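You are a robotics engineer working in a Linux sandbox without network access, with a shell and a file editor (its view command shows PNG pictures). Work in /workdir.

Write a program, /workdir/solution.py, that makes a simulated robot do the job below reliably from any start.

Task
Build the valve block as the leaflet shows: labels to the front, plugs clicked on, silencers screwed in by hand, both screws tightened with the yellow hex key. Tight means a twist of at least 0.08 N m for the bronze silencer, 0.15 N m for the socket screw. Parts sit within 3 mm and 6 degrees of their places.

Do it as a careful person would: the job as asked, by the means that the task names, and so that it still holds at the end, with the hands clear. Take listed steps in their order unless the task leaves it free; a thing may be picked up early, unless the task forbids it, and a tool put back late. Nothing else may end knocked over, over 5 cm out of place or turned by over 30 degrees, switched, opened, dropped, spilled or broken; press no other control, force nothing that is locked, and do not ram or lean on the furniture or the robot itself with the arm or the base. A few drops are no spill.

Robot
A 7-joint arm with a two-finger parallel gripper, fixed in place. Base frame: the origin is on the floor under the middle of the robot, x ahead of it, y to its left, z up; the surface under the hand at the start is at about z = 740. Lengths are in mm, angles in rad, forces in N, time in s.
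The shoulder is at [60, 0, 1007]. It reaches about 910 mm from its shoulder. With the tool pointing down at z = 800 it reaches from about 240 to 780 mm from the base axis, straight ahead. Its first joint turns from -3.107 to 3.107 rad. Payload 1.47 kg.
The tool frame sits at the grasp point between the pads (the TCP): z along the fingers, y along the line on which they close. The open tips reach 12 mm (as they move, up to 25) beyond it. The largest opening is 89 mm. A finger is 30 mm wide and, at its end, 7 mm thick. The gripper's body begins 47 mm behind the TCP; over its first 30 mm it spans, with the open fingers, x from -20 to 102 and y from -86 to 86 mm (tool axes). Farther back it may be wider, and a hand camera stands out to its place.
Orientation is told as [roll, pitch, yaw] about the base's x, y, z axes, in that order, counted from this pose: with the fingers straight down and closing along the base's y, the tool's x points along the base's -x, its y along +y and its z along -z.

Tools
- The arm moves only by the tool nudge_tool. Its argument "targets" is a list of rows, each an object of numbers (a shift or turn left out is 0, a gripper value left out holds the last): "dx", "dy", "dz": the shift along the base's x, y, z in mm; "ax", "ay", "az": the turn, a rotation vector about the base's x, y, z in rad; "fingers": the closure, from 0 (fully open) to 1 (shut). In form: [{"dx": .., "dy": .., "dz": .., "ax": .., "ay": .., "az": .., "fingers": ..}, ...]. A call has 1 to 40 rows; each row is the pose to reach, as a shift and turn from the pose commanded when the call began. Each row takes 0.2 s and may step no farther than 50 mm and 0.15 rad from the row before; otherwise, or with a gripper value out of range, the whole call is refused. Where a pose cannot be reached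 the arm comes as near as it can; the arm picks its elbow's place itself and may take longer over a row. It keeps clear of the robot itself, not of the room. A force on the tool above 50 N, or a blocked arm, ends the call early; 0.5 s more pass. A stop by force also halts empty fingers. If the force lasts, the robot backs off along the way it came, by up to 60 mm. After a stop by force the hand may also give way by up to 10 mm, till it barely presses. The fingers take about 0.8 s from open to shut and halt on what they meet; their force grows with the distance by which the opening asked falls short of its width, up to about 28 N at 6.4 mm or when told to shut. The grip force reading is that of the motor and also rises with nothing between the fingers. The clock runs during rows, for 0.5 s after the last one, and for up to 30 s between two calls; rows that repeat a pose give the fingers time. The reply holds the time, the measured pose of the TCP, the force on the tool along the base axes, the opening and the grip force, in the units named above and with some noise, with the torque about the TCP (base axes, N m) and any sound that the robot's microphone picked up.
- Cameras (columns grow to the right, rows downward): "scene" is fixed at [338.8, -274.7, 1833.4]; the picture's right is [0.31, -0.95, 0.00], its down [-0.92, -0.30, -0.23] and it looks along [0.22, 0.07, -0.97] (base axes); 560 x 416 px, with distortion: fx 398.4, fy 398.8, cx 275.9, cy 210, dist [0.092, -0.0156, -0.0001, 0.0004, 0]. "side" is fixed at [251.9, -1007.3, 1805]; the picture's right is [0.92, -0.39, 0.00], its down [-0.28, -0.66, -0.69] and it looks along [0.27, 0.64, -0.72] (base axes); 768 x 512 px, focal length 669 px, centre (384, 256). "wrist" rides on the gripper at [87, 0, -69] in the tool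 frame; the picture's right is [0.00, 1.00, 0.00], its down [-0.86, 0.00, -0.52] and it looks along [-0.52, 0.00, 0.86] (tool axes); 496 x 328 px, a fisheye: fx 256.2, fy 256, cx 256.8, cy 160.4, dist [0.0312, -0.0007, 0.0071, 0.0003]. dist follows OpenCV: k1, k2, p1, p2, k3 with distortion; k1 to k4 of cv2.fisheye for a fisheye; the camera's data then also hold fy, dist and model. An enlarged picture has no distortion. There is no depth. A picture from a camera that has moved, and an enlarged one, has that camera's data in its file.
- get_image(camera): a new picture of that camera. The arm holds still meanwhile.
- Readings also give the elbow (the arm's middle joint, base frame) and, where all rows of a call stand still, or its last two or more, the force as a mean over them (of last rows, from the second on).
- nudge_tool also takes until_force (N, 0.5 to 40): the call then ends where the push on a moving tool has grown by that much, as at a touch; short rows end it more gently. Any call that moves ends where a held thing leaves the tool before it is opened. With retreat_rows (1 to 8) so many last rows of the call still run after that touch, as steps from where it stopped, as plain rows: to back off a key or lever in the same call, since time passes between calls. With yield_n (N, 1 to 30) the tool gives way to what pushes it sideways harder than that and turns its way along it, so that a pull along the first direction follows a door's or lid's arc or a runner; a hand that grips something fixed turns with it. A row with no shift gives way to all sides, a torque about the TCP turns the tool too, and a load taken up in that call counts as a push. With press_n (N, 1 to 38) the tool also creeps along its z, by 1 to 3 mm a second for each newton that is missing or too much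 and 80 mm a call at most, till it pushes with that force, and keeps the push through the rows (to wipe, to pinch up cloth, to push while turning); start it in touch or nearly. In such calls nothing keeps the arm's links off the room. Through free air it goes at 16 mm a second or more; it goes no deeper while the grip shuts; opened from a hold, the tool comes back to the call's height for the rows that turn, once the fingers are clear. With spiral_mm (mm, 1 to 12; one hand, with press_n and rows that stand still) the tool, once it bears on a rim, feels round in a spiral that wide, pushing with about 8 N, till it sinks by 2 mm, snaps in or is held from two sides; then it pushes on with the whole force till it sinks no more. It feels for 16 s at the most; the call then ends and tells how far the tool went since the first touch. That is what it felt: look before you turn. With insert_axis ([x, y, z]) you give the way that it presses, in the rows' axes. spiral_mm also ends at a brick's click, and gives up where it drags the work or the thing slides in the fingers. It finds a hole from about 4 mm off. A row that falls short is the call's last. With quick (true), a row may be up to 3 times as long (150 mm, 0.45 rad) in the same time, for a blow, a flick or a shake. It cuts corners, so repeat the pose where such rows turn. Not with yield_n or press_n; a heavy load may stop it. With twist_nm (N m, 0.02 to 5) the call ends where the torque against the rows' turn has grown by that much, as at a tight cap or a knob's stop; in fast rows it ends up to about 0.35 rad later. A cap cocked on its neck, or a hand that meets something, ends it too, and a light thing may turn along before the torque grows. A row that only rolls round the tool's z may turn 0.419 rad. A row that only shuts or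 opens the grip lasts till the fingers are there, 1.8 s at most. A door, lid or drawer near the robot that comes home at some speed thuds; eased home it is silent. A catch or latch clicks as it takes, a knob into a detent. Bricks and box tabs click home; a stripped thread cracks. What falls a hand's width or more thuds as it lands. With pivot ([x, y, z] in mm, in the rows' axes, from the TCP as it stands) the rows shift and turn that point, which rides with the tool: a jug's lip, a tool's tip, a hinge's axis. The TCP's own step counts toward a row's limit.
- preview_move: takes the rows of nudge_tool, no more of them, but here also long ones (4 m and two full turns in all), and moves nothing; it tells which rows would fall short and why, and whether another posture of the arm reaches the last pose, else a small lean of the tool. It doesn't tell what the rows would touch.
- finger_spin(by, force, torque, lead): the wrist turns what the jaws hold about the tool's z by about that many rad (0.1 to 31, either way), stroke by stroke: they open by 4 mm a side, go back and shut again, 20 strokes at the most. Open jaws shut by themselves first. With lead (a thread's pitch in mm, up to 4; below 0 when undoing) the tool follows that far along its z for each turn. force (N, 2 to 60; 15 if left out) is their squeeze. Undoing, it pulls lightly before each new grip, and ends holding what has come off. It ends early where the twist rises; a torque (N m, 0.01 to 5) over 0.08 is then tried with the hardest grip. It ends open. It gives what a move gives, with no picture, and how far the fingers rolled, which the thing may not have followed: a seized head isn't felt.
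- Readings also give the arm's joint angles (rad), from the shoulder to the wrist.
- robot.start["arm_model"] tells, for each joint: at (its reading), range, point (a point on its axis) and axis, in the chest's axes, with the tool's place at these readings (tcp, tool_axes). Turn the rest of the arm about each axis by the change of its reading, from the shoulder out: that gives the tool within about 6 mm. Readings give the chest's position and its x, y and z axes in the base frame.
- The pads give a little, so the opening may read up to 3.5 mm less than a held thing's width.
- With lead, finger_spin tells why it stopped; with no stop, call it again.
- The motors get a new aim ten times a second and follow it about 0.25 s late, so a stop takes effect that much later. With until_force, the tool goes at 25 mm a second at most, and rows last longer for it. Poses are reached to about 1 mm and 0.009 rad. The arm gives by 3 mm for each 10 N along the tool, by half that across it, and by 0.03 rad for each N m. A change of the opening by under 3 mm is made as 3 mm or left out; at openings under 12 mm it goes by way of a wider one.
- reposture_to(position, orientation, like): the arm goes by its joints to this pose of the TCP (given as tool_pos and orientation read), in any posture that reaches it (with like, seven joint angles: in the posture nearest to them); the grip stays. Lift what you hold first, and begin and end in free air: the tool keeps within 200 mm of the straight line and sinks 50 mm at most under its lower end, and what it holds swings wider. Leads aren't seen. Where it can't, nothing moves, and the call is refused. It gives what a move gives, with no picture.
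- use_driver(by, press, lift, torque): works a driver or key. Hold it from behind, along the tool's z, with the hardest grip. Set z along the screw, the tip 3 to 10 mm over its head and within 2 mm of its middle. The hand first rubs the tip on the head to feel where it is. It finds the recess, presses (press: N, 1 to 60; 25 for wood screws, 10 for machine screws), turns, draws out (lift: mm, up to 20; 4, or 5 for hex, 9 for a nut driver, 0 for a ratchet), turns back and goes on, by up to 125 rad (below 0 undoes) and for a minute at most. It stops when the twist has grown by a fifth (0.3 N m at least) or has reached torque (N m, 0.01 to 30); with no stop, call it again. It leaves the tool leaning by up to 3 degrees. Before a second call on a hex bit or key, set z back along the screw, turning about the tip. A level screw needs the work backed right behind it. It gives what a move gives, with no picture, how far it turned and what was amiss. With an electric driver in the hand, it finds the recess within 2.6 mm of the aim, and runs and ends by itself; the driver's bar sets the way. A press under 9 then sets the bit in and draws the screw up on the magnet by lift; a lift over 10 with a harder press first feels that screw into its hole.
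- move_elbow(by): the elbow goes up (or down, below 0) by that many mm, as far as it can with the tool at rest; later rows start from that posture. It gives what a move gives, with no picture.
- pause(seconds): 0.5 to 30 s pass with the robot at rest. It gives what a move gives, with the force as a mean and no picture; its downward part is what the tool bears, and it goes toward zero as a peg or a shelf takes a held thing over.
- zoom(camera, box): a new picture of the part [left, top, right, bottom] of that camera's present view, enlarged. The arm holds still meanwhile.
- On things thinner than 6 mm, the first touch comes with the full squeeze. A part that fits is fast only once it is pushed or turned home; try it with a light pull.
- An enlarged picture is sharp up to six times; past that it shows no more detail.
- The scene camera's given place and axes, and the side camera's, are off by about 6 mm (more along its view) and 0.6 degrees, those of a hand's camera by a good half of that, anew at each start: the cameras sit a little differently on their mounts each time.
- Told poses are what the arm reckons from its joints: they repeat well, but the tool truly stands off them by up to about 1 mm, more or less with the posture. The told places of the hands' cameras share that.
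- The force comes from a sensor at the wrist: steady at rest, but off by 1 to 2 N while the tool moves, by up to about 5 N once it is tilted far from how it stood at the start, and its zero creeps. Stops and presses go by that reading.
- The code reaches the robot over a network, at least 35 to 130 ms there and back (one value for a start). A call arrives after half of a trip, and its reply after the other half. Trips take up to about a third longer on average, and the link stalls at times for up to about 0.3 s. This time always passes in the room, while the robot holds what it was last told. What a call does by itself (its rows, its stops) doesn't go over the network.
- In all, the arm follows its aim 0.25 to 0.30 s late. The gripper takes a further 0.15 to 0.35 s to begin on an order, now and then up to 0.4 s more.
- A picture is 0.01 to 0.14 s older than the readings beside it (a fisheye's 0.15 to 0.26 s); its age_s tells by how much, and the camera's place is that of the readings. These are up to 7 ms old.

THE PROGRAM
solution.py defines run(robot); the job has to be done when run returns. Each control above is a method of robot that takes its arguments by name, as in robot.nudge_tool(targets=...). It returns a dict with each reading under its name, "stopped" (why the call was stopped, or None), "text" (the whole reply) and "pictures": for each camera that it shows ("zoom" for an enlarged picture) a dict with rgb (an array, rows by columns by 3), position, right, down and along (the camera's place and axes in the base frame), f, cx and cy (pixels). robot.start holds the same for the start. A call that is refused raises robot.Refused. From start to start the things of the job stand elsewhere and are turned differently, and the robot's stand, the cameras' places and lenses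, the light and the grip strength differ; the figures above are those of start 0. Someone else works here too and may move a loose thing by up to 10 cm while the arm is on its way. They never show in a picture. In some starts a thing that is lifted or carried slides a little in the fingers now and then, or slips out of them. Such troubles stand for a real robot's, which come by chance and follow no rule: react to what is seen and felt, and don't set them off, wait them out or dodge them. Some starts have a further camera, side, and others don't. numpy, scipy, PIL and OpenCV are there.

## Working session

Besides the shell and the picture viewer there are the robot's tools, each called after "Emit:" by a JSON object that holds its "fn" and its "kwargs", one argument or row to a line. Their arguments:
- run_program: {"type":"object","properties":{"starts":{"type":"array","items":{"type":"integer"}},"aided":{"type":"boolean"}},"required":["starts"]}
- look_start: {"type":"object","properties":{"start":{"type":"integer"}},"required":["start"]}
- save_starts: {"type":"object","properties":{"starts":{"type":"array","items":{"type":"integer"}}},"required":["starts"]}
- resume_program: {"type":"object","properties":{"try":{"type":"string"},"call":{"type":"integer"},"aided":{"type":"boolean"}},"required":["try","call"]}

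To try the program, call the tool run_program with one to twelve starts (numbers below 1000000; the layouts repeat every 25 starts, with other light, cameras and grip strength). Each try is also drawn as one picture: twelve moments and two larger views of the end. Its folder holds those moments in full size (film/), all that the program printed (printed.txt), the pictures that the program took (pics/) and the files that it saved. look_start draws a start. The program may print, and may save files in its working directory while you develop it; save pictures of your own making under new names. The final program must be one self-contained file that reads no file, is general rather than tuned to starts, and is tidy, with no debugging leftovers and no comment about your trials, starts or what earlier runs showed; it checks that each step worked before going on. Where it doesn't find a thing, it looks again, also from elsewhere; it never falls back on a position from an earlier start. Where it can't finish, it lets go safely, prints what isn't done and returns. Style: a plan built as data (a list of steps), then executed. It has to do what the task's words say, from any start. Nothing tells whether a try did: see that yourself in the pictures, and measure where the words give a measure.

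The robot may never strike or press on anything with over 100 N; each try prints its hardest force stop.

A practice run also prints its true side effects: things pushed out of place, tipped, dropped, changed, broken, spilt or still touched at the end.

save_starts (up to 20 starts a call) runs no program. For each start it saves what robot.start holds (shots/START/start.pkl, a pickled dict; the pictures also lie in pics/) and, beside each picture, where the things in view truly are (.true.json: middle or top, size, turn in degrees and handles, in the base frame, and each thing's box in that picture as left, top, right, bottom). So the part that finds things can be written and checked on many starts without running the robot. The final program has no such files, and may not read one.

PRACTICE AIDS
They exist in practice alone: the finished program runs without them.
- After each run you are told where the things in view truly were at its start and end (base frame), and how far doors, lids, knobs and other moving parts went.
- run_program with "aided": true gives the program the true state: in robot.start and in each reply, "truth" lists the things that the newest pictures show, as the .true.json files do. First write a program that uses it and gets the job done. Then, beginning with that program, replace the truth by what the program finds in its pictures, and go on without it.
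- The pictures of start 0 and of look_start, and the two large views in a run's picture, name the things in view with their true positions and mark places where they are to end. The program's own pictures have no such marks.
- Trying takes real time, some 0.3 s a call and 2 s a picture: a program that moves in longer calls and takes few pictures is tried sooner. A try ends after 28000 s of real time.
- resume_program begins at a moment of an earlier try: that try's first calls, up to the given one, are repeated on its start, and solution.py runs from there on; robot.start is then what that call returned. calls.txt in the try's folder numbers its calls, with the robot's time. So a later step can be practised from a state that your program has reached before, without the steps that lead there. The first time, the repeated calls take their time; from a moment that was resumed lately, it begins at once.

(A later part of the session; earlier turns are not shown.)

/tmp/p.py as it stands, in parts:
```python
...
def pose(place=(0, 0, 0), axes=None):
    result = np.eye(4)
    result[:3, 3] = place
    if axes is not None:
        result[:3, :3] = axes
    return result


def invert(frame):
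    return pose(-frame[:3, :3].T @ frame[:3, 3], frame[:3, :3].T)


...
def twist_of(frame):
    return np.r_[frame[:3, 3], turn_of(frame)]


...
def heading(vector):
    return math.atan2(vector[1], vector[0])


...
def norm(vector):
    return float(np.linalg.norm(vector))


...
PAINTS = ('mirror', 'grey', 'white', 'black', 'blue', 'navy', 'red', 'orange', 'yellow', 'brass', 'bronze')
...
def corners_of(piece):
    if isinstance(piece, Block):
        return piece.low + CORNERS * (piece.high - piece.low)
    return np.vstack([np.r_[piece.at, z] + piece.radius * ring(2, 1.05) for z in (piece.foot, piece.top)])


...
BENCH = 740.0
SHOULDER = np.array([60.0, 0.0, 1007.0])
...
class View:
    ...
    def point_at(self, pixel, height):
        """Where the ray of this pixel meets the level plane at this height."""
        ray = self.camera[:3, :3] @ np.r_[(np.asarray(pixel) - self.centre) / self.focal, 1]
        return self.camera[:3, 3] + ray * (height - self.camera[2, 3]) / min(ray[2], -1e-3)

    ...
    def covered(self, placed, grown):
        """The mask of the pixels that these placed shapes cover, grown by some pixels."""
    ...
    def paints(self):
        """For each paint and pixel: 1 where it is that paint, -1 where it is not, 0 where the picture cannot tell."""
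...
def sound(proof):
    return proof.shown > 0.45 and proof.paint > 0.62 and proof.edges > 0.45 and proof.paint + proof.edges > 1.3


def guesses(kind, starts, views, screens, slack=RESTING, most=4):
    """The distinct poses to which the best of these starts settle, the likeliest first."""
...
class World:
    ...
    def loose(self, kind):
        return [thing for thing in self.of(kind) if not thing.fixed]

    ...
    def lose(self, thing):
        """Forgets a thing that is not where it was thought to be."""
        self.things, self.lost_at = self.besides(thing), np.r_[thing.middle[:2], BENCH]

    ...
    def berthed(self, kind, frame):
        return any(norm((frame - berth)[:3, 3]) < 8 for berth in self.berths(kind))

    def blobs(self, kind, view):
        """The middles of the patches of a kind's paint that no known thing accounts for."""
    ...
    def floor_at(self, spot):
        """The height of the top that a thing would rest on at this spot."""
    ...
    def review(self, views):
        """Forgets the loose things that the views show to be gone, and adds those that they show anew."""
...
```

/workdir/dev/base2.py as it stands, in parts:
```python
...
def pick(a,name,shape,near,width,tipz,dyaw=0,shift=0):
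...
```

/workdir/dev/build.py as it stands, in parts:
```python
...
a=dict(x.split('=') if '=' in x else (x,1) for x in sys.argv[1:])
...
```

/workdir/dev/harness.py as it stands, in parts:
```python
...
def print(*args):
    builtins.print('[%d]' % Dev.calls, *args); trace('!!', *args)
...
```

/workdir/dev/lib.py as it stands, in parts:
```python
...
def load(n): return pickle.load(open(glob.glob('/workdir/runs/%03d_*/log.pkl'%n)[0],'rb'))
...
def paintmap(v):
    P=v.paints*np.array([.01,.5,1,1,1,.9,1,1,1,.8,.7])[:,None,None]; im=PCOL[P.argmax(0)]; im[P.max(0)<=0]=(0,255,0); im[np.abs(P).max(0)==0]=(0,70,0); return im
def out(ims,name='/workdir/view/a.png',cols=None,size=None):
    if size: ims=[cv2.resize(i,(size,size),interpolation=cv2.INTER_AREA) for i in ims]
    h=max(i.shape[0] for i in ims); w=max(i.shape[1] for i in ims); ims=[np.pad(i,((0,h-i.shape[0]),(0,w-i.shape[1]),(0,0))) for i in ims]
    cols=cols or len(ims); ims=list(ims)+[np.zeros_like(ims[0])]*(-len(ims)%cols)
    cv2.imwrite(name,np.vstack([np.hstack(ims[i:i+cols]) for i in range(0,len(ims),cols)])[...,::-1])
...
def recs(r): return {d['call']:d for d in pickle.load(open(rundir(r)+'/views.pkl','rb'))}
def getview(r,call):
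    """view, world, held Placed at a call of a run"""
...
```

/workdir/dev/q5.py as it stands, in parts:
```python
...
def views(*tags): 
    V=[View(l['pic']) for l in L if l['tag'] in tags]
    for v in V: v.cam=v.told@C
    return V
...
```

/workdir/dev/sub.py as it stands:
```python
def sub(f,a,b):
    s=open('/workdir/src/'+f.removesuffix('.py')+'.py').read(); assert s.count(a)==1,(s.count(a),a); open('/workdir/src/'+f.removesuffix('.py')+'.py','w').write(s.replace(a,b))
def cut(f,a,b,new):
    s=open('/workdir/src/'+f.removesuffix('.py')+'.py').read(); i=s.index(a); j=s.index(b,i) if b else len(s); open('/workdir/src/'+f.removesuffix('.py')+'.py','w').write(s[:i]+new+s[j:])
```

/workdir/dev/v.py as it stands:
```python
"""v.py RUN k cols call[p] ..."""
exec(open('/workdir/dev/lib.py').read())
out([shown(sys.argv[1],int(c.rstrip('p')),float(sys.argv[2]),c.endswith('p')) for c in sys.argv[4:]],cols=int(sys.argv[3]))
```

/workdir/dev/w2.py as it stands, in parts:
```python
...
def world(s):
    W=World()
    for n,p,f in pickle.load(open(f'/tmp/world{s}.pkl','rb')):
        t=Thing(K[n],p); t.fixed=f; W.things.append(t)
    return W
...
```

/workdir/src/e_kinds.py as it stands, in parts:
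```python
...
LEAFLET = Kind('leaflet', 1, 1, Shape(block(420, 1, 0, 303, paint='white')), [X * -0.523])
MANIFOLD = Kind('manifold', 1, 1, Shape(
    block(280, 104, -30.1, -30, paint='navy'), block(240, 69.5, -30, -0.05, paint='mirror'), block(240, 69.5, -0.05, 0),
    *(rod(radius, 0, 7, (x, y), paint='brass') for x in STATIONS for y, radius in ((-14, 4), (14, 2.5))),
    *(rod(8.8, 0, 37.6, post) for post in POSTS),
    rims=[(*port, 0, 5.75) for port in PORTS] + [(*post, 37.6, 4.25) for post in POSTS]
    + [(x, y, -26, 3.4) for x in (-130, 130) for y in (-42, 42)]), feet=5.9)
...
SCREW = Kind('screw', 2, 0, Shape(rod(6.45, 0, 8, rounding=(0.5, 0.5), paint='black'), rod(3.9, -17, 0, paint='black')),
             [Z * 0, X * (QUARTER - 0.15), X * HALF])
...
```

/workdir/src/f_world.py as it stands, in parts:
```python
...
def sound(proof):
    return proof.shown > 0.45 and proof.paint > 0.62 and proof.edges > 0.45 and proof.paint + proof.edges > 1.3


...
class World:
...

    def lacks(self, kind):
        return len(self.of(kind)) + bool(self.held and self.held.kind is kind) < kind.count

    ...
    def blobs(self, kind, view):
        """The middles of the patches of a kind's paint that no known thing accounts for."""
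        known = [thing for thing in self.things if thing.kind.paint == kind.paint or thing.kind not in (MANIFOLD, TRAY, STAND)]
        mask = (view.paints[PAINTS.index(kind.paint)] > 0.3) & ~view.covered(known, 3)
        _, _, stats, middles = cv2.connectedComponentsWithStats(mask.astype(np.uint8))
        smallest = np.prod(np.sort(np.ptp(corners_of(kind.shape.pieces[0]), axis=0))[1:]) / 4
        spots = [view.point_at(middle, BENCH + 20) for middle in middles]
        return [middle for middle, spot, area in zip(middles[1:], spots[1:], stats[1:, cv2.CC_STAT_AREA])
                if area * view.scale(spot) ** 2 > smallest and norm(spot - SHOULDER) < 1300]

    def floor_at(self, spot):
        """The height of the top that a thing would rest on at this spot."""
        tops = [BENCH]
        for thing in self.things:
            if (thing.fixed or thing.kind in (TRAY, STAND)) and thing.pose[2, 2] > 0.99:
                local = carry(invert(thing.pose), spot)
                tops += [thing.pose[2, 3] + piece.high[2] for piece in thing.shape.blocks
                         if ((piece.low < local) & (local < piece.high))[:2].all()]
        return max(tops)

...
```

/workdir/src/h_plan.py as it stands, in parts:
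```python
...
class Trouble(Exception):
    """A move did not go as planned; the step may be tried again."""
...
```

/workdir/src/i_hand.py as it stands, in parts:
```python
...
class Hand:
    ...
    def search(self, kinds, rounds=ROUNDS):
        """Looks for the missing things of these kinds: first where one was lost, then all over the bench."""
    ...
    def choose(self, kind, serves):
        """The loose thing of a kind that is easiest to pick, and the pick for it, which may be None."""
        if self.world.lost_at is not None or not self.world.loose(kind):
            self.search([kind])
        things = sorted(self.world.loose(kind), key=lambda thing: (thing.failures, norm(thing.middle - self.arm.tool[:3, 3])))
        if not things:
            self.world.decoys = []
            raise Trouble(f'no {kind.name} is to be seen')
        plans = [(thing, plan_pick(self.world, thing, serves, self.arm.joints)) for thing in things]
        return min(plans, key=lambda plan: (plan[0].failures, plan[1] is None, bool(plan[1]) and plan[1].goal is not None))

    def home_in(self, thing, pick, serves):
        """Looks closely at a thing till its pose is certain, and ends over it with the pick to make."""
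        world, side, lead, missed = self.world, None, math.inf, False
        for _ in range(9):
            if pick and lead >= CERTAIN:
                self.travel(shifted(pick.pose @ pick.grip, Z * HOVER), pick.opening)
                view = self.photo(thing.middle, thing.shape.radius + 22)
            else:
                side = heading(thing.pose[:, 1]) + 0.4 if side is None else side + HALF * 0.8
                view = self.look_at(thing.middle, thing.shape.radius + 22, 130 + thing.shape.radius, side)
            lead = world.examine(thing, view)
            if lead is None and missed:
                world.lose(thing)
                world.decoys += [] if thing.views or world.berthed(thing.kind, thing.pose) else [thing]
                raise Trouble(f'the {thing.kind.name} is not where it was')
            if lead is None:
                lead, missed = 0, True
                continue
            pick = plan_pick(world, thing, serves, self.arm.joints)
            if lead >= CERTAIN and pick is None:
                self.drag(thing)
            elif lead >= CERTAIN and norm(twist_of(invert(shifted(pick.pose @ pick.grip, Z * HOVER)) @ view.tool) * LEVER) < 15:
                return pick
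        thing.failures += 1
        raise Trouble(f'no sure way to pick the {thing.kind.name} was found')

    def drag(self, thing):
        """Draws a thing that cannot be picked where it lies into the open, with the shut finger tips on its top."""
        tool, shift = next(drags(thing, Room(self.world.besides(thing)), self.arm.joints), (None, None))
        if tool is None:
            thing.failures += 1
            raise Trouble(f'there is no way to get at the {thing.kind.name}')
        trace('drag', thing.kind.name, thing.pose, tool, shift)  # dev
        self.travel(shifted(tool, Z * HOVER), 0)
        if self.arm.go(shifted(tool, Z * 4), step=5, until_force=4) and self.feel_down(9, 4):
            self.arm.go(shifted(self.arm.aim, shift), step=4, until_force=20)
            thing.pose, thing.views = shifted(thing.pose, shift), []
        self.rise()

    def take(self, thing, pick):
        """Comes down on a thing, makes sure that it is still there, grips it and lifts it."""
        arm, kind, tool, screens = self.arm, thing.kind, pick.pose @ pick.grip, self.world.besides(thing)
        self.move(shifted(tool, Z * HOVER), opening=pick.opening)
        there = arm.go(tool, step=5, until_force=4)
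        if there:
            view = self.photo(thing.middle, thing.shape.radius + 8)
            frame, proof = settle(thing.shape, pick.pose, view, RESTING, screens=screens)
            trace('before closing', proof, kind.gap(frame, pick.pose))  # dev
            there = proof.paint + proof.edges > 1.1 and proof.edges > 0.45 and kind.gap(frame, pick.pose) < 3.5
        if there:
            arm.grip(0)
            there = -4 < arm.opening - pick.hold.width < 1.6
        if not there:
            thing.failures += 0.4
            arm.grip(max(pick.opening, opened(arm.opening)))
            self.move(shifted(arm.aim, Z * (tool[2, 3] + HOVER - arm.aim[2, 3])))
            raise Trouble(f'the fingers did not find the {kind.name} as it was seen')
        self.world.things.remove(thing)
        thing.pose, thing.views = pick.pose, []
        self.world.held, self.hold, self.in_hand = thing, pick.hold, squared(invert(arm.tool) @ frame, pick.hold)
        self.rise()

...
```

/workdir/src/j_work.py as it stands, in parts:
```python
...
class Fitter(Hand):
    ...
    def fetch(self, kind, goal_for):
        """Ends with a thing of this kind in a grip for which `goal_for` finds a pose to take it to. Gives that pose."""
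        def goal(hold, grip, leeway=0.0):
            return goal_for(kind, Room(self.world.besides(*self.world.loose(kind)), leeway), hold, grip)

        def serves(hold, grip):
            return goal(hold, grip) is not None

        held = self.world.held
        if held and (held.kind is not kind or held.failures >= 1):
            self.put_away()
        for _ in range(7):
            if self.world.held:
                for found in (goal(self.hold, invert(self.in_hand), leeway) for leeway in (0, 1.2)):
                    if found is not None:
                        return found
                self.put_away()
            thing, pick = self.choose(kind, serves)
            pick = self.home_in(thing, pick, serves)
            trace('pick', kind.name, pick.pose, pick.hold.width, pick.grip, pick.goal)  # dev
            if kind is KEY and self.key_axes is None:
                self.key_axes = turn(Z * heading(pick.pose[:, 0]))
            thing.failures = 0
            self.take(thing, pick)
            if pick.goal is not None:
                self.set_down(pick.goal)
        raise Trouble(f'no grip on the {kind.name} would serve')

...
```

View /workdir/view/a.png

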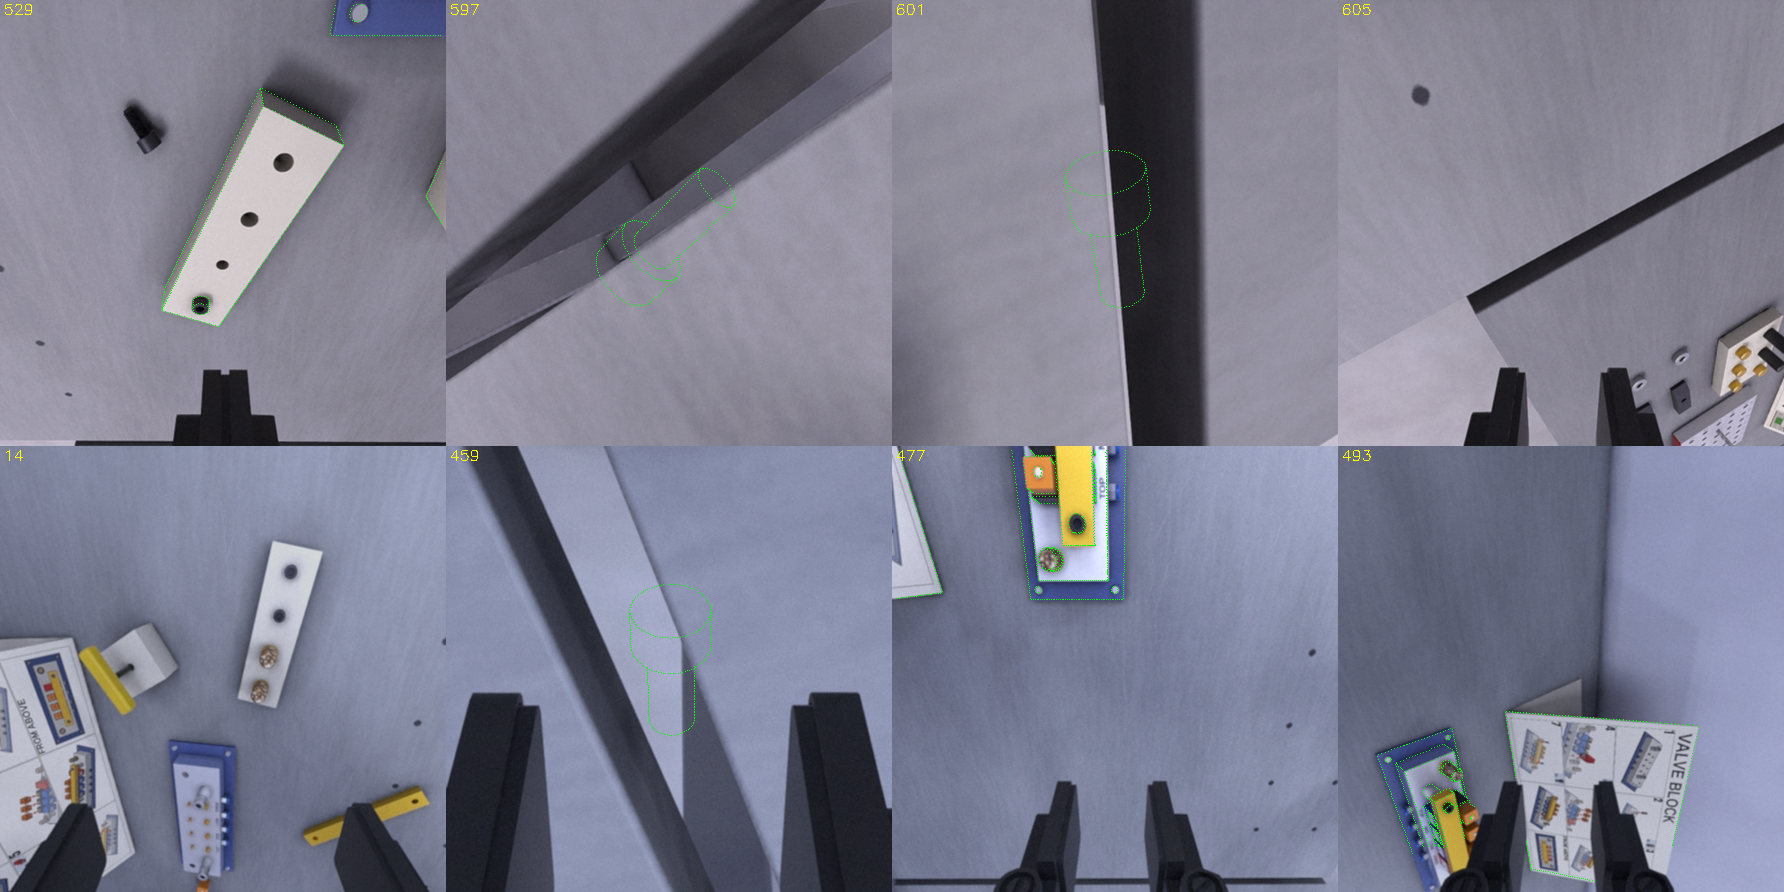

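```bash
cd /workdir; cat > /tmp/d7.py <<'E'
exec(open('/workdir/dev/lib.py').read())
def go(r,c,wc=None):
    v,W,held=getview(r,c)
    if wc: v2,W,_=getview(r,wc); v.eye.mount,v.eye.cast=v2.eye.mount,v2.eye.cast; W.things=[t for t in W.things if t.kind is not SCREW]
    for px in W.blobs(SCREW,v):
        print(r,c,np.round(px),np.round(v.point_at(px,760)))
        for starts in W.starts(SCREW,v,px):
            for g in guesses(SCREW,starts,[v],W.things)[:3]: print('    ',np.round(g.pose[:3,3],1),round(g.pose[2,2],2),np.round(g.proof,2),sound(g.proof))
    return v
v=go('030_start105',529); w=go('030_start150',14,29)
out([v.rgb,paintmap(v),w.rgb,paintmap(w)])
E
python3 /tmp/d7.py
```

```text
030_start105 529 [341. 111.] [ 578. -345.  760.]
     [ 576.8 -349.1  746.3] 0.15 [261.79   1.     0.96   0.24 -39.69] False
     [ 580.5 -351.2  746.3] 0.15 [246.42   1.     0.96   0.25 -45.63] False
     [ 580.4 -351.1  746.3] 0.15 [246.56   1.     0.96   0.25 -46.38] False
030_start105 529 [160. 141.] [ 492. -358.  760.]
     [ 492.2 -366.5  746.3] 0.15 [241.44   1.     0.96   0.6   40.27] True
     [ 487.6 -360.6  746.3] 0.15 [261.28   1.     0.91   0.57  31.71] True
     [ 487.6 -360.6  746.3] 0.15 [261.24   1.     0.91   0.53  22.41] True
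030_start105 529 [314. 180.] [ 569. -378.  760.]
     [ 568.3 -372.3  765.8] 1.0 [174.69   1.     0.42   0.21 -45.81] False
     [ 568.1 -372.5  765.8] 1.0 [174.68   1.     0.41   0.19 -49.13] False
     [ 564.3 -361.1  774. ] -1.0 [ 190.65    1.      0.23    0.14 -144.19] False
     [ 564.3 -361.1  774. ] -1.0 [ 191.65    1.      0.22    0.14 -144.36] False
030_start105 529 [277. 243.] [ 552. -418.  760.]
     [ 550.7 -409.7  766. ] 1.0 [175.38   1.     0.38   0.19 -50.07] False
     [ 550.5 -409.6  766. ] 1.0 [175.46   1.     0.38   0.19 -50.13] False
030_start105 529 [130. 492.] [ 397. -770.  760.]
     [ 405.9 -806.9  746.3] 0.15 [160.33   0.6    0.94   0.98  47.75] True
     [ 402.9 -806.7  746.3] 0.15 [156.27   0.58   0.93   0.98  47.3 ] True
     [ 405.2 -806.7  746.3] 0.15 [156.17   0.58   0.93   0.98  47.25] True
030_start105 529 [409. 493.] [ 727. -770.  760.]
     [ 712.8 -809.2  746.3] 0.15 [136.88   0.51   0.96   0.97  26.1 ] True
     [ 704.8 -808.6  746.3] 0.15 [138.43   0.56   0.93   0.97  25.6 ] True
     [ 703.3 -809.8  746.3] 0.15 [120.69   0.48   0.97   0.97  24.87] True
030_start150 14 [322. 140.] [ 531. -546.  760.]
     [ 530.6 -546.2  766.2] 1.0 [140.51   1.     0.61   0.99  73.6 ] False
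     [ 530.7 -546.2  766.2] 1.0 [140.53   1.     0.62   0.99  71.36] False
     [ 530.8 -546.3  774. ] -1.0 [122.69   1.     0.57   0.53 -60.39] False
     [ 530.8 -546.3  774. ] -1.0 [120.4    1.     0.57   0.52 -62.9 ] False
030_start150 14 [310. 189.] [ 539. -503.  760.]
     [ 538.4 -505.2  766.1] 1.0 [150.28   1.     0.74   0.99  80.09] True
     [ 538.4 -505.2  766.1] 1.0 [150.35   1.     0.73   0.99  79.99] True
     [ 537.7 -507.5  783. ] 1.0 [150.63   1.     0.65   0.86  58.63] True
     [ 538.4 -505.3  774. ] -1.0 [126.14   1.     0.69   0.63 -34.25] True
     [ 538.3 -505.3  774. ] -1.0 [122.25   1.     0.69   0.59 -47.23] False
```

View /workdir/view/a.png

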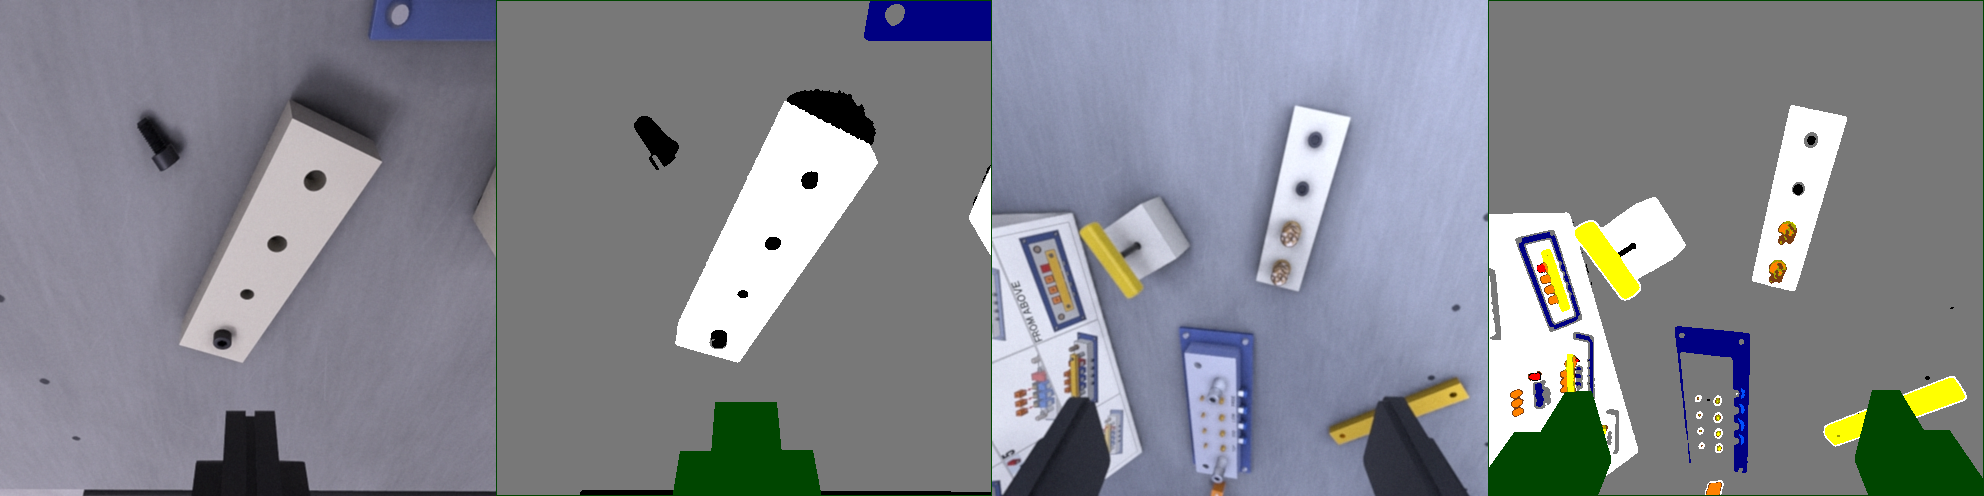

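```bash
cd /workdir; cat > /tmp/e2.py <<'E'
exec(open('/workdir/dev/sub.py').read())
sub('f_world',"""    return proof.shown > 0.45 and proof.paint > 0.62 and proof.edges > 0.45 and proof.paint + proof.edges > 1.3
""","""    return min(proof.shown, proof.edges) > 0.45 and proof.paint + proof.edges > (1.3 if proof.paint > 0.62 else 1.5)
""")
cut('f_world',"        mask = (view.paints[PAINTS.index(kind.paint)] > 0.3)","    def floor_at(",'''        paint = view.paints[PAINTS.index(kind.paint)] * ~view.covered(known, 3)
        smallest = np.prod(np.sort(np.ptp(corners_of(kind.shape.pieces[0]), axis=0))[1:]) / 4
        longest = 3 * kind.shape.radius if kind is SCREW else math.inf      # gaps and shadows are black too
        found = []
        for level in (0.3, 0.98) if kind is SCREW else (0.3,):
            _, _, stats, middles = cv2.connectedComponentsWithStats((paint > level).astype(np.uint8))
            for middle, (_, _, width, height, area) in zip(middles[1:], stats[1:]):
                spot = view.point_at(middle, BENCH + 20)
                scale = view.scale(spot)
                sized = area * scale ** 2 > smallest and max(width, height) * scale < longest
                within = norm(spot - SHOULDER) < (1300 if kind is LEAFLET else 930)
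                if sized and within and all(norm(middle - other) * scale > 6 for other in found):
                    found.append(middle)
        return found

''')
sub('f_world',"""    def lacks(self, kind):""","""    def doubt(self, thing):
        \"\"\"Forgets a thing that may have been something else, and leaves it out of the next search.\"\"\"
        self.lose(thing)
        self.decoys += [] if self.berthed(thing.kind, thing.pose) else [thing]

    def lacks(self, kind):""")
sub('i_hand',"""                world.lose(thing)
                world.decoys += [] if thing.views or world.berthed(thing.kind, thing.pose) else [thing]
""","""                (world.lose if thing.views else world.doubt)(thing)
""")
sub('i_hand',"""        if self.world.lost_at is not None or not self.world.loose(kind):
""","""        if all(thing.failures >= 3 for thing in self.world.loose(kind)):
            for thing in self.world.loose(kind):
                self.world.doubt(thing)
        if self.world.lost_at is not None or not self.world.loose(kind):
""")
sub('i_hand',"""        world, side, lead, missed = self.world, None, math.inf, False
""","""        world, side, lead, missed = self.world, None, math.inf, False
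        thing.failures += 1     # till the pick is made
""")
sub('i_hand',"""        thing.failures += 1
        raise Trouble(f'no sure way""","""        raise Trouble(f'no sure way""")
sub('i_hand',"""            thing.failures += 1
            raise Trouble(f'there is no way to get at""","""            raise Trouble(f'there is no way to get at""")
E
python3 /tmp/e2.py; grep -n "failures" src/*.py; python3 dev/build.py; python3 /tmp/d7.py | grep -v "^   "; python3 dev/v.py 030_start108 1 2 670 678
```

```text
src/f_world.py:13:        self.failures = 0                   # of tries to pick it
src/i_hand.py:157:        if all(thing.failures >= 3 for thing in self.world.loose(kind)):
src/i_hand.py:162:        things = sorted(self.world.loose(kind), key=lambda thing: (thing.failures, norm(thing.middle - self.arm.tool[:3, 3])))
src/i_hand.py:167:        return min(plans, key=lambda plan: (plan[0].failures, plan[1] is None, bool(plan[1]) and plan[1].goal is not None))
src/i_hand.py:172:        thing.failures += 1     # till the pick is made
src/i_hand.py:220:            thing.failures += 0.4
src/j_work.py:180:        berth = self.free_berth(kind, room, self.hold, grip) if self.world.held.failures < 3 else None
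src/j_work.py:181:        self.world.held.failures += 0.5
src/j_work.py:202:        if held and (held.kind is not kind or held.failures >= 1):
src/j_work.py:215:            thing.failures = 0
src/j_work.py:287:        world.held.failures += 0.5
src/j_work.py:369:        self.world.held.failures += 0.5
src/j_work.py:380:                self.world.held.failures = 0
2080 lines
030_start105 529 [160. 141.] [ 492. -358.  760.]
030_start105 529 [314. 180.] [ 569. -378.  760.]
030_start105 529 [277. 243.] [ 552. -418.  760.]
030_start105 529 [335. 114.] [ 576. -346.  760.]
030_start150 14 [322. 140.] [ 531. -546.  760.]
030_start150 14 [310. 189.] [ 539. -503.  760.]
```

View /workdir/view/a.png

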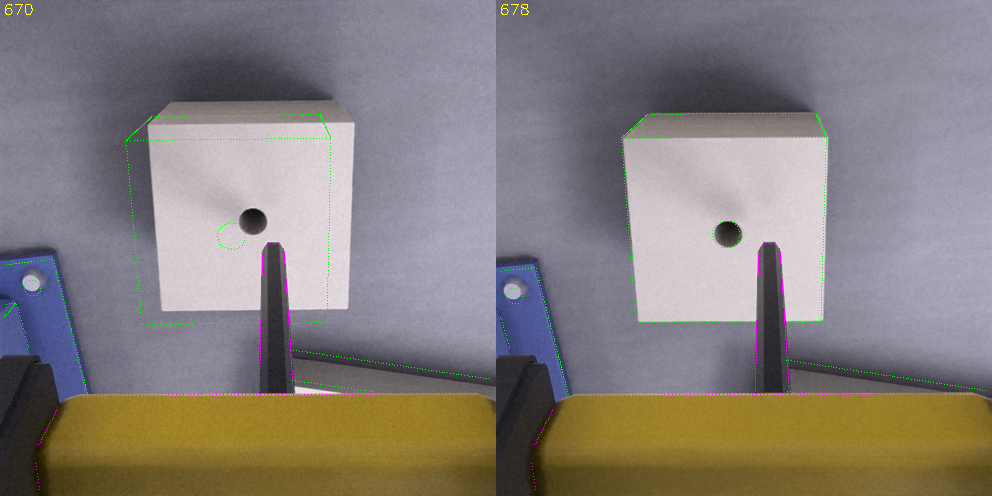

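```bash
cd /workdir; grep -h "key holder\|hex key" runs/030_start108/log.txt | head -8 | cut -c1-200; cat > /tmp/e3.py <<'E'
exec(open('/workdir/dev/sub.py').read())
sub('i_hand',"        thing.failures += 1     # till the pick is made\n","        thing.failures += 1     # till it is in the hand\n")
sub('i_hand',"            thing.failures += 0.4\n","")
sub('i_hand',"        thing.pose, thing.views = pick.pose, []\n        self.world.held","        thing.pose, thing.views, thing.failures = pick.pose, [], 0\n        self.world.held")
sub('j_work',"            thing.failures = 0\n            self.take","            self.take")
E
python3 /tmp/e3.py; python3 - <<'E'
exec(open('/workdir/dev/lib.py').read())
R=recs('030_start108')
last=None
for c in sorted(R):
    p=[x[1] for x in R[c]['things'] if x[0]=='key holder']
    if p and (last is None or norm(p[0]-last)>0.01): print(c,np.round(p[0][:3,3],1),round(heading(p[0][:,0]),2)); last=p[0]
E
```

```text
  14   18.4 noticed key holder <[ 712.1 -306.7  792.7] yaw 1.46 zz 1.00> P(a5762 s1.00 p0.99 e0.94 m1079)
  14   18.4 noticed hex key <[352.5  20.6 743.6] yaw 0.71 zz 0.05> P(a1062 s0.47 p1.00 e0.99 m176)
  25   35.0 noticed key holder <[ 706.3 -298.8  792. ] yaw -1.69 zz 1.00> P(a5768 s1.00 p0.98 e0.92 m1043)
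  25   35.0 noticed hex key <[ 706.4 -299.8  748. ] yaw -1.67 zz 1.00> P(a1333 s0.78 p0.92 e0.97 m298)
 539  994.7 examined hex key <[ 710.2 -306.   747.9] yaw -1.69 zz 1.00> P(a2716 s1.00 p0.95 e0.95 m458) [(0, 0)]
 539  994.7 pick hex key <[ 710.1 -305.9  747.9] yaw -1.69 zz 1.00> 76 <[  0.   -1.3 104.6] yaw 1.57 zz -0.98> None
 670 1166.4 base key holder [-0.27 -1.29 -0.  ] P(a4937 s1.00 p0.90 e0.11 m50)
 671 1167.6 !! put the key back: the key holder is not where it was
16 [ 712.1 -306.7  792.7] 1.46
28 [ 706.3 -298.8  792. ] -1.69
678 [ 710.2 -305.4  792. ] 1.44
695 [ 710.9 -305.6  792. ] 1.45
```

```bash
cd /workdir; python3 dev/build.py; cat > /tmp/d8.py <<'E'
exec(open('/workdir/dev/lib.py').read())
def trace(*a):
    if a[0] in('noticed',): print('   ',a[1],np.round(a[2][:3,3],1),np.round(a[2][2,2],2),np.round(a[3],2))
for r in ('030_start150','030_start105','030_start108'):
    R=sorted(recs(r)); _,W,_=getview(r,R[10]); e=getview(r,R[10])[0].eye; V=[getview(r,c)[0] for c in R[:5]]
    for v in V: v.eye=e
    W.things=[t for t in W.things if t.kind in(MANIFOLD,LEAFLET)]; print(r); t=time.time(); W.review(V); print(time.time()-t)
E
python3 /tmp/d8.py
```

```text
2078 lines
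030_start150
    parts holder [ 542.4 -484.1  766. ] 1.0 [8689.06    1.      0.93    1.   1193.34]
    key holder [ 711.  -446.3  792. ] 1.0 [5264.92    1.      0.93    0.84  755.94]
    hex key [ 711.8 -446.   748. ] 1.0 [2301.16    1.      0.98    0.96  450.84]
    silencer [ 553.9 -422.4  765.9] 1.0 [485.76   1.     0.94   0.74 175.31]
    silencer [ 546. -464.  766.] 1.0 [437.2    1.     0.92   0.74 170.22]
    clamp bar [ 390.  -217.7  740. ] 1.0 [5346.95    1.      1.      0.99 1207.48]
    valve [752.7 190.4 740. ] 1.0 [2012.31    1.      0.92    0.97  675.86]
    valve [770.1 118.2 740. ] 1.0 [1990.35    1.      0.91    0.9   624.92]
    valve [658.   73.5 740. ] 1.0 [1729.95    1.      0.89    0.89  591.17]
    blanking block [675.5 313.9 740. ] 1.0 [1676.14    1.      0.94    0.95  429.82]
    plug [549.3  87.  748.9] -0.0 [707.     1.     1.     0.94 231.28]
    plug [698.1 124.9 740.1] 1.0 [565.06   1.     0.97   0.99 187.86]
    plug [635.9  13.  748.9] 0.0 [605.94   1.     0.89   0.89 191.76]
    screw [ 538.4 -505.2  766.1] 1.0 [150.28   1.     0.74   0.99  80.09]
    screw [ 530.6 -546.2  766.2] 1.0 [140.51   1.     0.61   0.99  73.6 ]
22.397202968597412
030_start105
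    parts holder [ 544.  -432.6  766. ] 1.0 [8655.18    1.      0.93    0.95 1402.93]
    key holder [ 702.3 -379.8  792. ] 1.0 [5762.49    1.      0.93    0.87  920.29]
    hex key [ 702.8 -379.4  748. ] 1.0 [2115.89    1.      0.96    0.97  422.71]
    silencer [ 569.7 -375.4  766. ] 1.0 [488.37   1.     0.95   0.75 183.22]
    silencer [ 552.4 -413.7  766. ] 1.0 [497.4    1.     0.95   0.7  155.99]
    clamp bar [ 440.2 -176.5  740. ] 1.0 [5136.59    1.      1.      0.74  860.54]
    valve [755.7 -14.7 740. ] 1.0 [1780.56    1.      0.94    0.97  714.96]
    valve [691.8  98.6 740. ] 1.0 [2127.2     1.      0.95    0.92  698.28]
    valve [750.6 152.5 740. ] 1.0 [2025.64    1.      0.91    0.85  575.61]
    blanking block [756.  214.5 740. ] 1.0 [1674.47    1.      0.91    0.88  441.48]
    plug [729.2 -95.3 740.1] 1.0 [541.22   1.     0.96   0.9  158.56]
    plug [510.5  49.1 748.9] -0.0 [628.23   1.     0.88   0.82 170.78]
    plug [577.9 146.5 748.9] -0.0 [543.06   1.     0.88   0.7  115.6 ]
    screw [ 518.  -490.6  766. ] 1.0 [153.64   1.     0.84   0.99  86.54]
    screw [ 535.2 -452.5  766. ] 1.0 [160.63   1.     0.84   0.86  64.74]
25.762099742889404
030_start108
    parts holder [ 585.7 -382.2  766. ] 1.0 [8381.74    1.      0.92    0.99 1231.93]
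    key holder [ 706.3 -298.8  792. ] 1.0 [5768.72    1.      0.98    0.91 1033.22]
    hex key [ 706.4 -299.8  748. ] 1.0 [1333.35    0.78    0.92    0.97  298.88]
    silencer [ 604.1 -321.8  766. ] 1.0 [528.76   1.     0.93   0.84 231.88]
    silencer [ 591.8 -362.   766. ] 1.0 [502.59   1.     0.95   0.79 203.57]
    clamp bar [435.4 -31.6 740. ] 1.0 [5227.92    1.      1.      1.   1258.79]
    valve [782.2 117.  740. ] 1.0 [1990.82    1.      0.89    0.87  580.06]
    valve [793.7 191.7 740. ] 1.0 [1948.93    1.      0.86    0.88  569.03]
    valve [719.1 283.7 740. ] 1.0 [1954.02    1.      0.94    0.88  548.46]
    blanking block [641.7 375.4 740. ] 1.0 [1863.98    1.      0.95    0.95  456.67]
    plug [533.3 204.7 740. ] 1.0 [667.62   1.     0.94   0.94 194.57]
    plug [510.   96.9 740. ] 1.0 [572.93   1.     0.95   0.91 172.03]
    plug [574.1 134.8 748.9] 0.0 [563.64   1.     0.84   0.89 175.43]
    screw [ 579.3 -402.9  766. ] 1.0 [167.09   1.     0.85   0.86  68.85]
    screw [ 567.  -443.1  766. ] 1.0 [162.61   1.     0.84   0.86  68.12]
22.642523527145386
```

```bash
cd /workdir; for r in 030_start108 030_start107 030_start150 030_start105; do grep -h "calib" runs/$r/log.txt | cut -c13-150 | tr '\n' ';' | sed 's/calib //g'; echo; done; python3 - <<'E'
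exec(open('/workdir/dev/lib.py').read())
for r in sorted(glob.glob('/workdir/runs/0[23]*_start*/views.pkl'))[-22:]:
    R=pickle.load(open(r,'rb'))
    if R[0]['call']<10: print(r.split('/')[3],np.round(twist_of(invert(R[0]['mount'])@R[-1]['mount'])*[1,1,1,1000,1000,1000],1))
E
```

```text
5 0.926;5 0.842;5 0.949;5 0.920;3 0.925;3 0.844;3 0.946;3 0.920;2 0.924;2 0.845;2 0.947;2 0.919;calibrated 0.392 <[640.3 -79.8 776. ] yaw -1.58 zz 1.00> <[ 85.4   0.2 -67.2] yaw 1.58 zz 0.86>;
5 0.958;5 0.877;5 0.944;5 0.876;3 0.958;3 0.879;3 0.944;3 0.853;2 0.958;2 0.879;2 0.944;2 0.850;calibrated 0.273 <[640.   20.1 776. ] yaw -1.57 zz 1.00> <[ 82.   -1.3 -64.1] yaw 1.57 zz 0.85>;
5 0.939;5 0.823;5 0.920;5 0.850;3 0.937;3 0.827;3 0.922;3 0.854;2 0.936;2 0.828;2 0.923;2 0.853;calibrated 0.294 <[ 640.4 -179.7  776. ] yaw -1.57 zz 1.00> <[ 86.2   1.4 -73.5] yaw 1.58 zz 0.85>;
5 0.951;5 0.879;5 0.946;5 0.921;3 0.950;3 0.874;3 0.944;3 0.920;2 0.950;2 0.876;2 0.944;2 0.919;calibrated 0.219 <[ 639.9 -180.   776. ] yaw -1.58 zz 1.00> <[ 86.1  -0.9 -64.8] yaw 1.57 zz 0.85>;
024_start3 [-0.8  1.9 -4.9  4.6  4.8  7.3]
024_start9 [-2.5  2.1 -2.   2.7  1.8  1.1]
025_start100 [-3.6 -0.6  7.   3.6 -1.6 -7.3]
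025_start103 [ 0.7 -2.4  1.2  5.1  2.9  3. ]
025_start104 [ 0.9 -0.6  0.3 -1.4 -3.7  2.1]
025_start109 [-0.1 -1.1 -1.1 -5.   3.8 -0.4]
027_start112 [ 1.1  0.1 -1.5  0.4  3.2  7.3]
027_start113 [ 0.2  3.4  7.2 -3.   3.3  4.1]
027_start114 [-1.5 -2.1 -0.1  0.6  1.6  7.4]
027_start115 [-0.9 -1.2  3.7 -3.7 -1.5  0.3]
028_start112 [-0.1  0.4 -1.5  1.3  8.7  4.5]
028_start114 [-2.4 -2.3 -0.1 -0.7  5.3  3.2]
028_start115 [-1.1 -1.3  3.8 -3.4 -1.2 -0.5]
028_start116 [ 0.6  2.3 -0.6 -3.3  0.7  4.3]
029_start125 [-0.5 -4.   4.3  4.2  5.1  0.4]
029_start128 [ 1.1 -1.7  3.6 -0.4 -1.4  0.9]
029_start129 [-1.5  2.6 -0.9  1.8  5.   0.7]
029_start136 [-0.6 -0.2 -7.3 -3.9  1.3  5.7]
030_start105 [-1.1 -1.8  4.1 -2.7 -5.9  1.2]
030_start107 [-1.6  1.   6.9 -4.7  1.  -1.9]
030_start108 [ 0.3  0.   2.3  1.4 -8.6  9.8]
030_start150 [ 1.   2.9 -3.6 -4.2 -0.2  2.2]
```

Emit:
{"fn": "run_program", "kwargs": {
  "starts": [175,130,117,118]
}}

```text
start 175: the program ran to its end; ended at 1501 s after 898 calls; force stops 0; side effects: none; picture: runs/031_start175/film.png
truly, at the start (base frame, mm): air valve middle [752.0, 191.0, 760.0], turned -117.0 degrees; air valve middle [770.0, 118.0, 760.0], turned -109.0 degrees; air valve middle [658.0, 73.0, 760.0], turned -76.0 degrees; blanking block middle [676.0, 314.0, 757.0], turned 173.0 degrees; clamp bar middle [390.0, -218.0, 747.0], turned 39.0 degrees; indicator plug middle [536.0, 89.0, 749.0], turned 167.0 degrees; indicator plug middle [698.0, 125.0, 753.0], turned -64.0 degrees; indicator plug middle [645.0, 10.0, 753.0], turned -99.0 degrees; bronze silencer middle [554.0, -422.0, 778.0], turned -101.0 degrees; socket screw middle [538.0, -505.0, 761.0], turned -101.0 degrees; bronze silencer middle [546.0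, -463.0, 778.0], turned -101.0 degrees; socket screw middle [531.0, -546.0, 761.0], turned -101.0 degrees; parts holder middle [542.0, -484.0, 753.0], turned -101.0 degrees; t-handle hex key middle [711.0, -446.0, 801.0], turned -59.0 degrees; key holder middle [711.0, -446.0, 766.0], turned -59.0 degrees
truly, at the end (base frame, mm): air valve middle [641.0, -196.0, 796.0], turned -90.0 degrees; air valve middle [641.0, -164.0, 796.0], turned -90.0 degrees; air valve middle [640.0, -131.0, 796.0], turned -90.0 degrees; blanking block middle [640.0, -228.0, 793.0], turned -90.0 degrees; clamp bar middle [628.0, -180.0, 817.0], turned 90.0 degrees; indicator plug middle [655.0, -196.0, 823.0], turned 90.0 degrees; indicator plug middle [655.0, -164.0, 823.0], turned -90.0 degrees; indicator plug middle [654.0, -131.0, 823.0], turned 90.0 degrees; bronze silencer middle [658.0, -78.0, 789.0], turned -88.0 degrees; socket screw middle [628.0, -102.0, 819.0], turned -33.0 degrees; bronze silencer middle [658.0, -282.0, 789.0], turned -51.0 degrees; socket screw middle [628.0, -258.0, 820.0], turned 171.0 degrees; t-handle hex key middle [466.0, -273.0, 762.0], turned -90.0 degrees
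[533] tighten the left screw with the key: the hand did not get there: None
[655] tighten the left screw with the key: the hex key does not go into its seat
[760] tighten the right screw with the key: the hex key has slid in the fingers
[765] tighten the right screw with the key: the hex key has slid in the fingers
[769] tighten the right screw with the key: the hex key has slid in the fingers
[773] tighten the right screw with the key: the hex key has slid in the fingers
[777] tighten the right screw with the key: the hex key has slid in the fingers
[788] tighten the right screw with the key: the hex key has slid in the fingers
[844] tighten the right screw with the key: no hex key is to be seen
[863] tighten the right screw with the key: the fingers did not find the hex key as it was seen
[870] tighten the right screw with the key: the fingers did not find the hex key as it was seen
[883] tighten the right screw with the key: the hex key has slid in the fingers
[895] Not done from step 21 tighten the right screw with the key

start 130: the program ran to its end; ended at 1216 s after 700 calls; force stops 0; side effects: none; picture: runs/031_start130/film.png
truly, at the start (base frame, mm): air valve middle [750.0, 154.0, 760.0], turned -98.0 degrees; air valve middle [689.0, 100.0, 760.0], turned -96.0 degrees; air valve middle [756.0, -14.0, 760.0], turned -145.0 degrees; blanking block middle [757.0, 214.0, 757.0], turned -57.0 degrees; clamp bar middle [440.0, -177.0, 747.0], turned -98.0 degrees; indicator plug middle [586.0, 155.0, 753.0], turned -41.0 degrees; indicator plug middle [520.0, 53.0, 753.0], turned -64.0 degrees; indicator plug middle [730.0, -95.0, 753.0], turned -130.0 degrees; bronze silencer middle [569.0, -376.0, 778.0], turned -114.0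 degrees; socket screw middle [535.0, -452.0, 761.0], turned -114.0 degrees; bronze silencer middle [552.0, -414.0, 778.0], turned -114.0 degrees; socket screw middle [518.0, -491.0, 761.0], turned -114.0 degrees
truly, at the end (base frame, mm): air valve middle [641.0, -196.0, 796.0], turned -90.0 degrees; air valve middle [640.0, -164.0, 796.0], turned -90.0 degrees; air valve middle [640.0, -132.0, 796.0], turned -90.0 degrees; blanking block middle [640.0, -228.0, 793.0], turned -90.0 degrees; clamp bar middle [627.0, -180.0, 817.0], turned -90.0 degrees; indicator plug middle [655.0, -196.0, 823.0], turned -90.0 degrees; indicator plug middle [654.0, -164.0, 823.0], turned 90.0 degrees; indicator plug middle [654.0, -132.0, 823.0], turned 90.0 degrees; bronze silencer middle [658.0, -78.0, 789.0], turned -104.0 degrees; socket screw middle [628.0, -102.0, 819.0], turned -84.0 degrees; bronze silencer middle [658.0, -282.0, 789.0], turned -40.0 degrees; socket screw middle [628.0, -258.0, 820.0], turned -103.0 degrees
[329] put a plug on valve 2: the plug is not where it was
[700] done

start 117: the program ran to its end; ended at 1247 s after 741 calls; force stops 0; side effects: none; picture: runs/031_start117/film.png
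truly, at the start (base frame, mm): air valve middle [794.0, 182.0, 760.0], turned 81.0 degrees; air valve middle [705.0, 134.0, 760.0], turned -103.0 degrees; air valve middle [744.0, 30.0, 760.0], turned -86.0 degrees; blanking block middle [625.0, 271.0, 757.0], turned 139.0 degrees; clamp bar middle [394.0, -61.0, 747.0], turned 26.0 degrees; indicator plug middle [498.0, 123.0, 753.0], turned -59.0 degrees; indicator plug middle [638.0, 51.0, 753.0], turned -117.0 degrees; indicator plug middle [638.0, 122.0, 749.0], turned 27.0 degrees; bronze silencer middle [544.0, -351.0, 778.0], turned -100.0 degrees; socket screw middle [529.0, -434.0, 761.0], turned -100.0 degrees; bronze silencer middle [536.0, -392.0, 778.0], turned -100.0 degrees; socket screw middle [522.0, -475.0, 761.0], turned -100.0 degrees; parts holder middle [533.0, -413.0, 753.0], turned -100.0 degrees; t-handle hex key middle [724.0, -309.0, 801.0], turned -64.0 degrees
truly, at the end (base frame, mm): air valve middle [641.0, -146.0, 796.0], turned -90.0 degrees; air valve middle [641.0, -113.0, 796.0], turned -90.0 degrees; air valve middle [640.0, -82.0, 796.0], turned -90.0 degrees; blanking block middle [640.0, -178.0, 793.0], turned -90.0 degrees; clamp bar middle [627.0, -130.0, 817.0], turned 90.0 degrees; indicator plug middle [654.0, -82.0, 823.0], turned -90.0 degrees; indicator plug middle [654.0, -113.0, 823.0], turned 90.0 degrees; indicator plug middle [655.0, -146.0, 823.0], turned 90.0 degrees; bronze silencer middle [658.0, -28.0, 789.0], turned -86.0 degrees; socket screw middle [628.0, -52.0, 819.0], turned -41.0 degrees; bronze silencer middle [658.0, -232.0, 789.0], turned -52.0 degrees; socket screw middle [628.0, -208.0, 820.0], turned -95.0 degrees; t-handle hex key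 middle [726.0, -310.0, 801.0], turned -64.0 degrees
[741] done

start 118: the program ran to its end; ended at 1227 s after 680 calls; force stops 0; side effects: none; picture: runs/031_start118/film.png
truly, at the start (base frame, mm): air valve middle [753.0, 155.0, 760.0], turned -107.0 degrees; air valve middle [740.0, 99.0, 760.0], turned -71.0 degrees; air valve middle [664.0, 69.0, 760.0], turned -85.0 degrees; blanking block middle [602.0, 308.0, 757.0], turned -95.0 degrees; clamp bar middle [463.0, -148.0, 747.0], turned 105.0 degrees; indicator plug middle [672.0, 184.0, 753.0], turned -114.0 degrees; indicator plug middle [687.0, 14.0, 749.0], turned 102.0 degrees; indicator plug middle [484.0, 30.0, 749.0], turned 101.0 degrees; bronze silencer middle [504.0, -340.0, 778.0], turned -124.0 degrees; socket screw middle [457.0, -410.0, 761.0], turned -124.0 degrees; bronze silencer middle [481.0, -375.0, 778.0], turned -124.0 degrees; socket screw middle [433.0, -444.0, 761.0], turned -124.0 degrees
truly, at the end (base frame, mm): air valve middle [640.0, -196.0, 796.0], turned -90.0 degrees; air valve middle [640.0, -164.0, 796.0], turned -90.0 degrees; air valve middle [640.0, -132.0, 796.0], turned -90.0 degrees; blanking block middle [640.0, -228.0, 793.0], turned -90.0 degrees; clamp bar middle [627.0, -180.0, 817.0], turned 90.0 degrees; indicator plug middle [654.0, -196.0, 823.0], turned -90.0 degrees; indicator plug middle [654.0, -132.0, 823.0], turned -90.0 degrees; indicator plug middle [654.0, -164.0, 823.0], turned -90.0 degrees; bronze silencer middle [658.0, -78.0, 789.0], turned -106.0 degrees; socket screw middle [628.0, -102.0, 819.0], turned -16.0 degrees; bronze silencer middle [658.0, -282.0, 789.0], turned -44.0 degrees; socket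 screw middle [628.0, -258.0, 819.0], turned -140.0 degrees
[680] done
```

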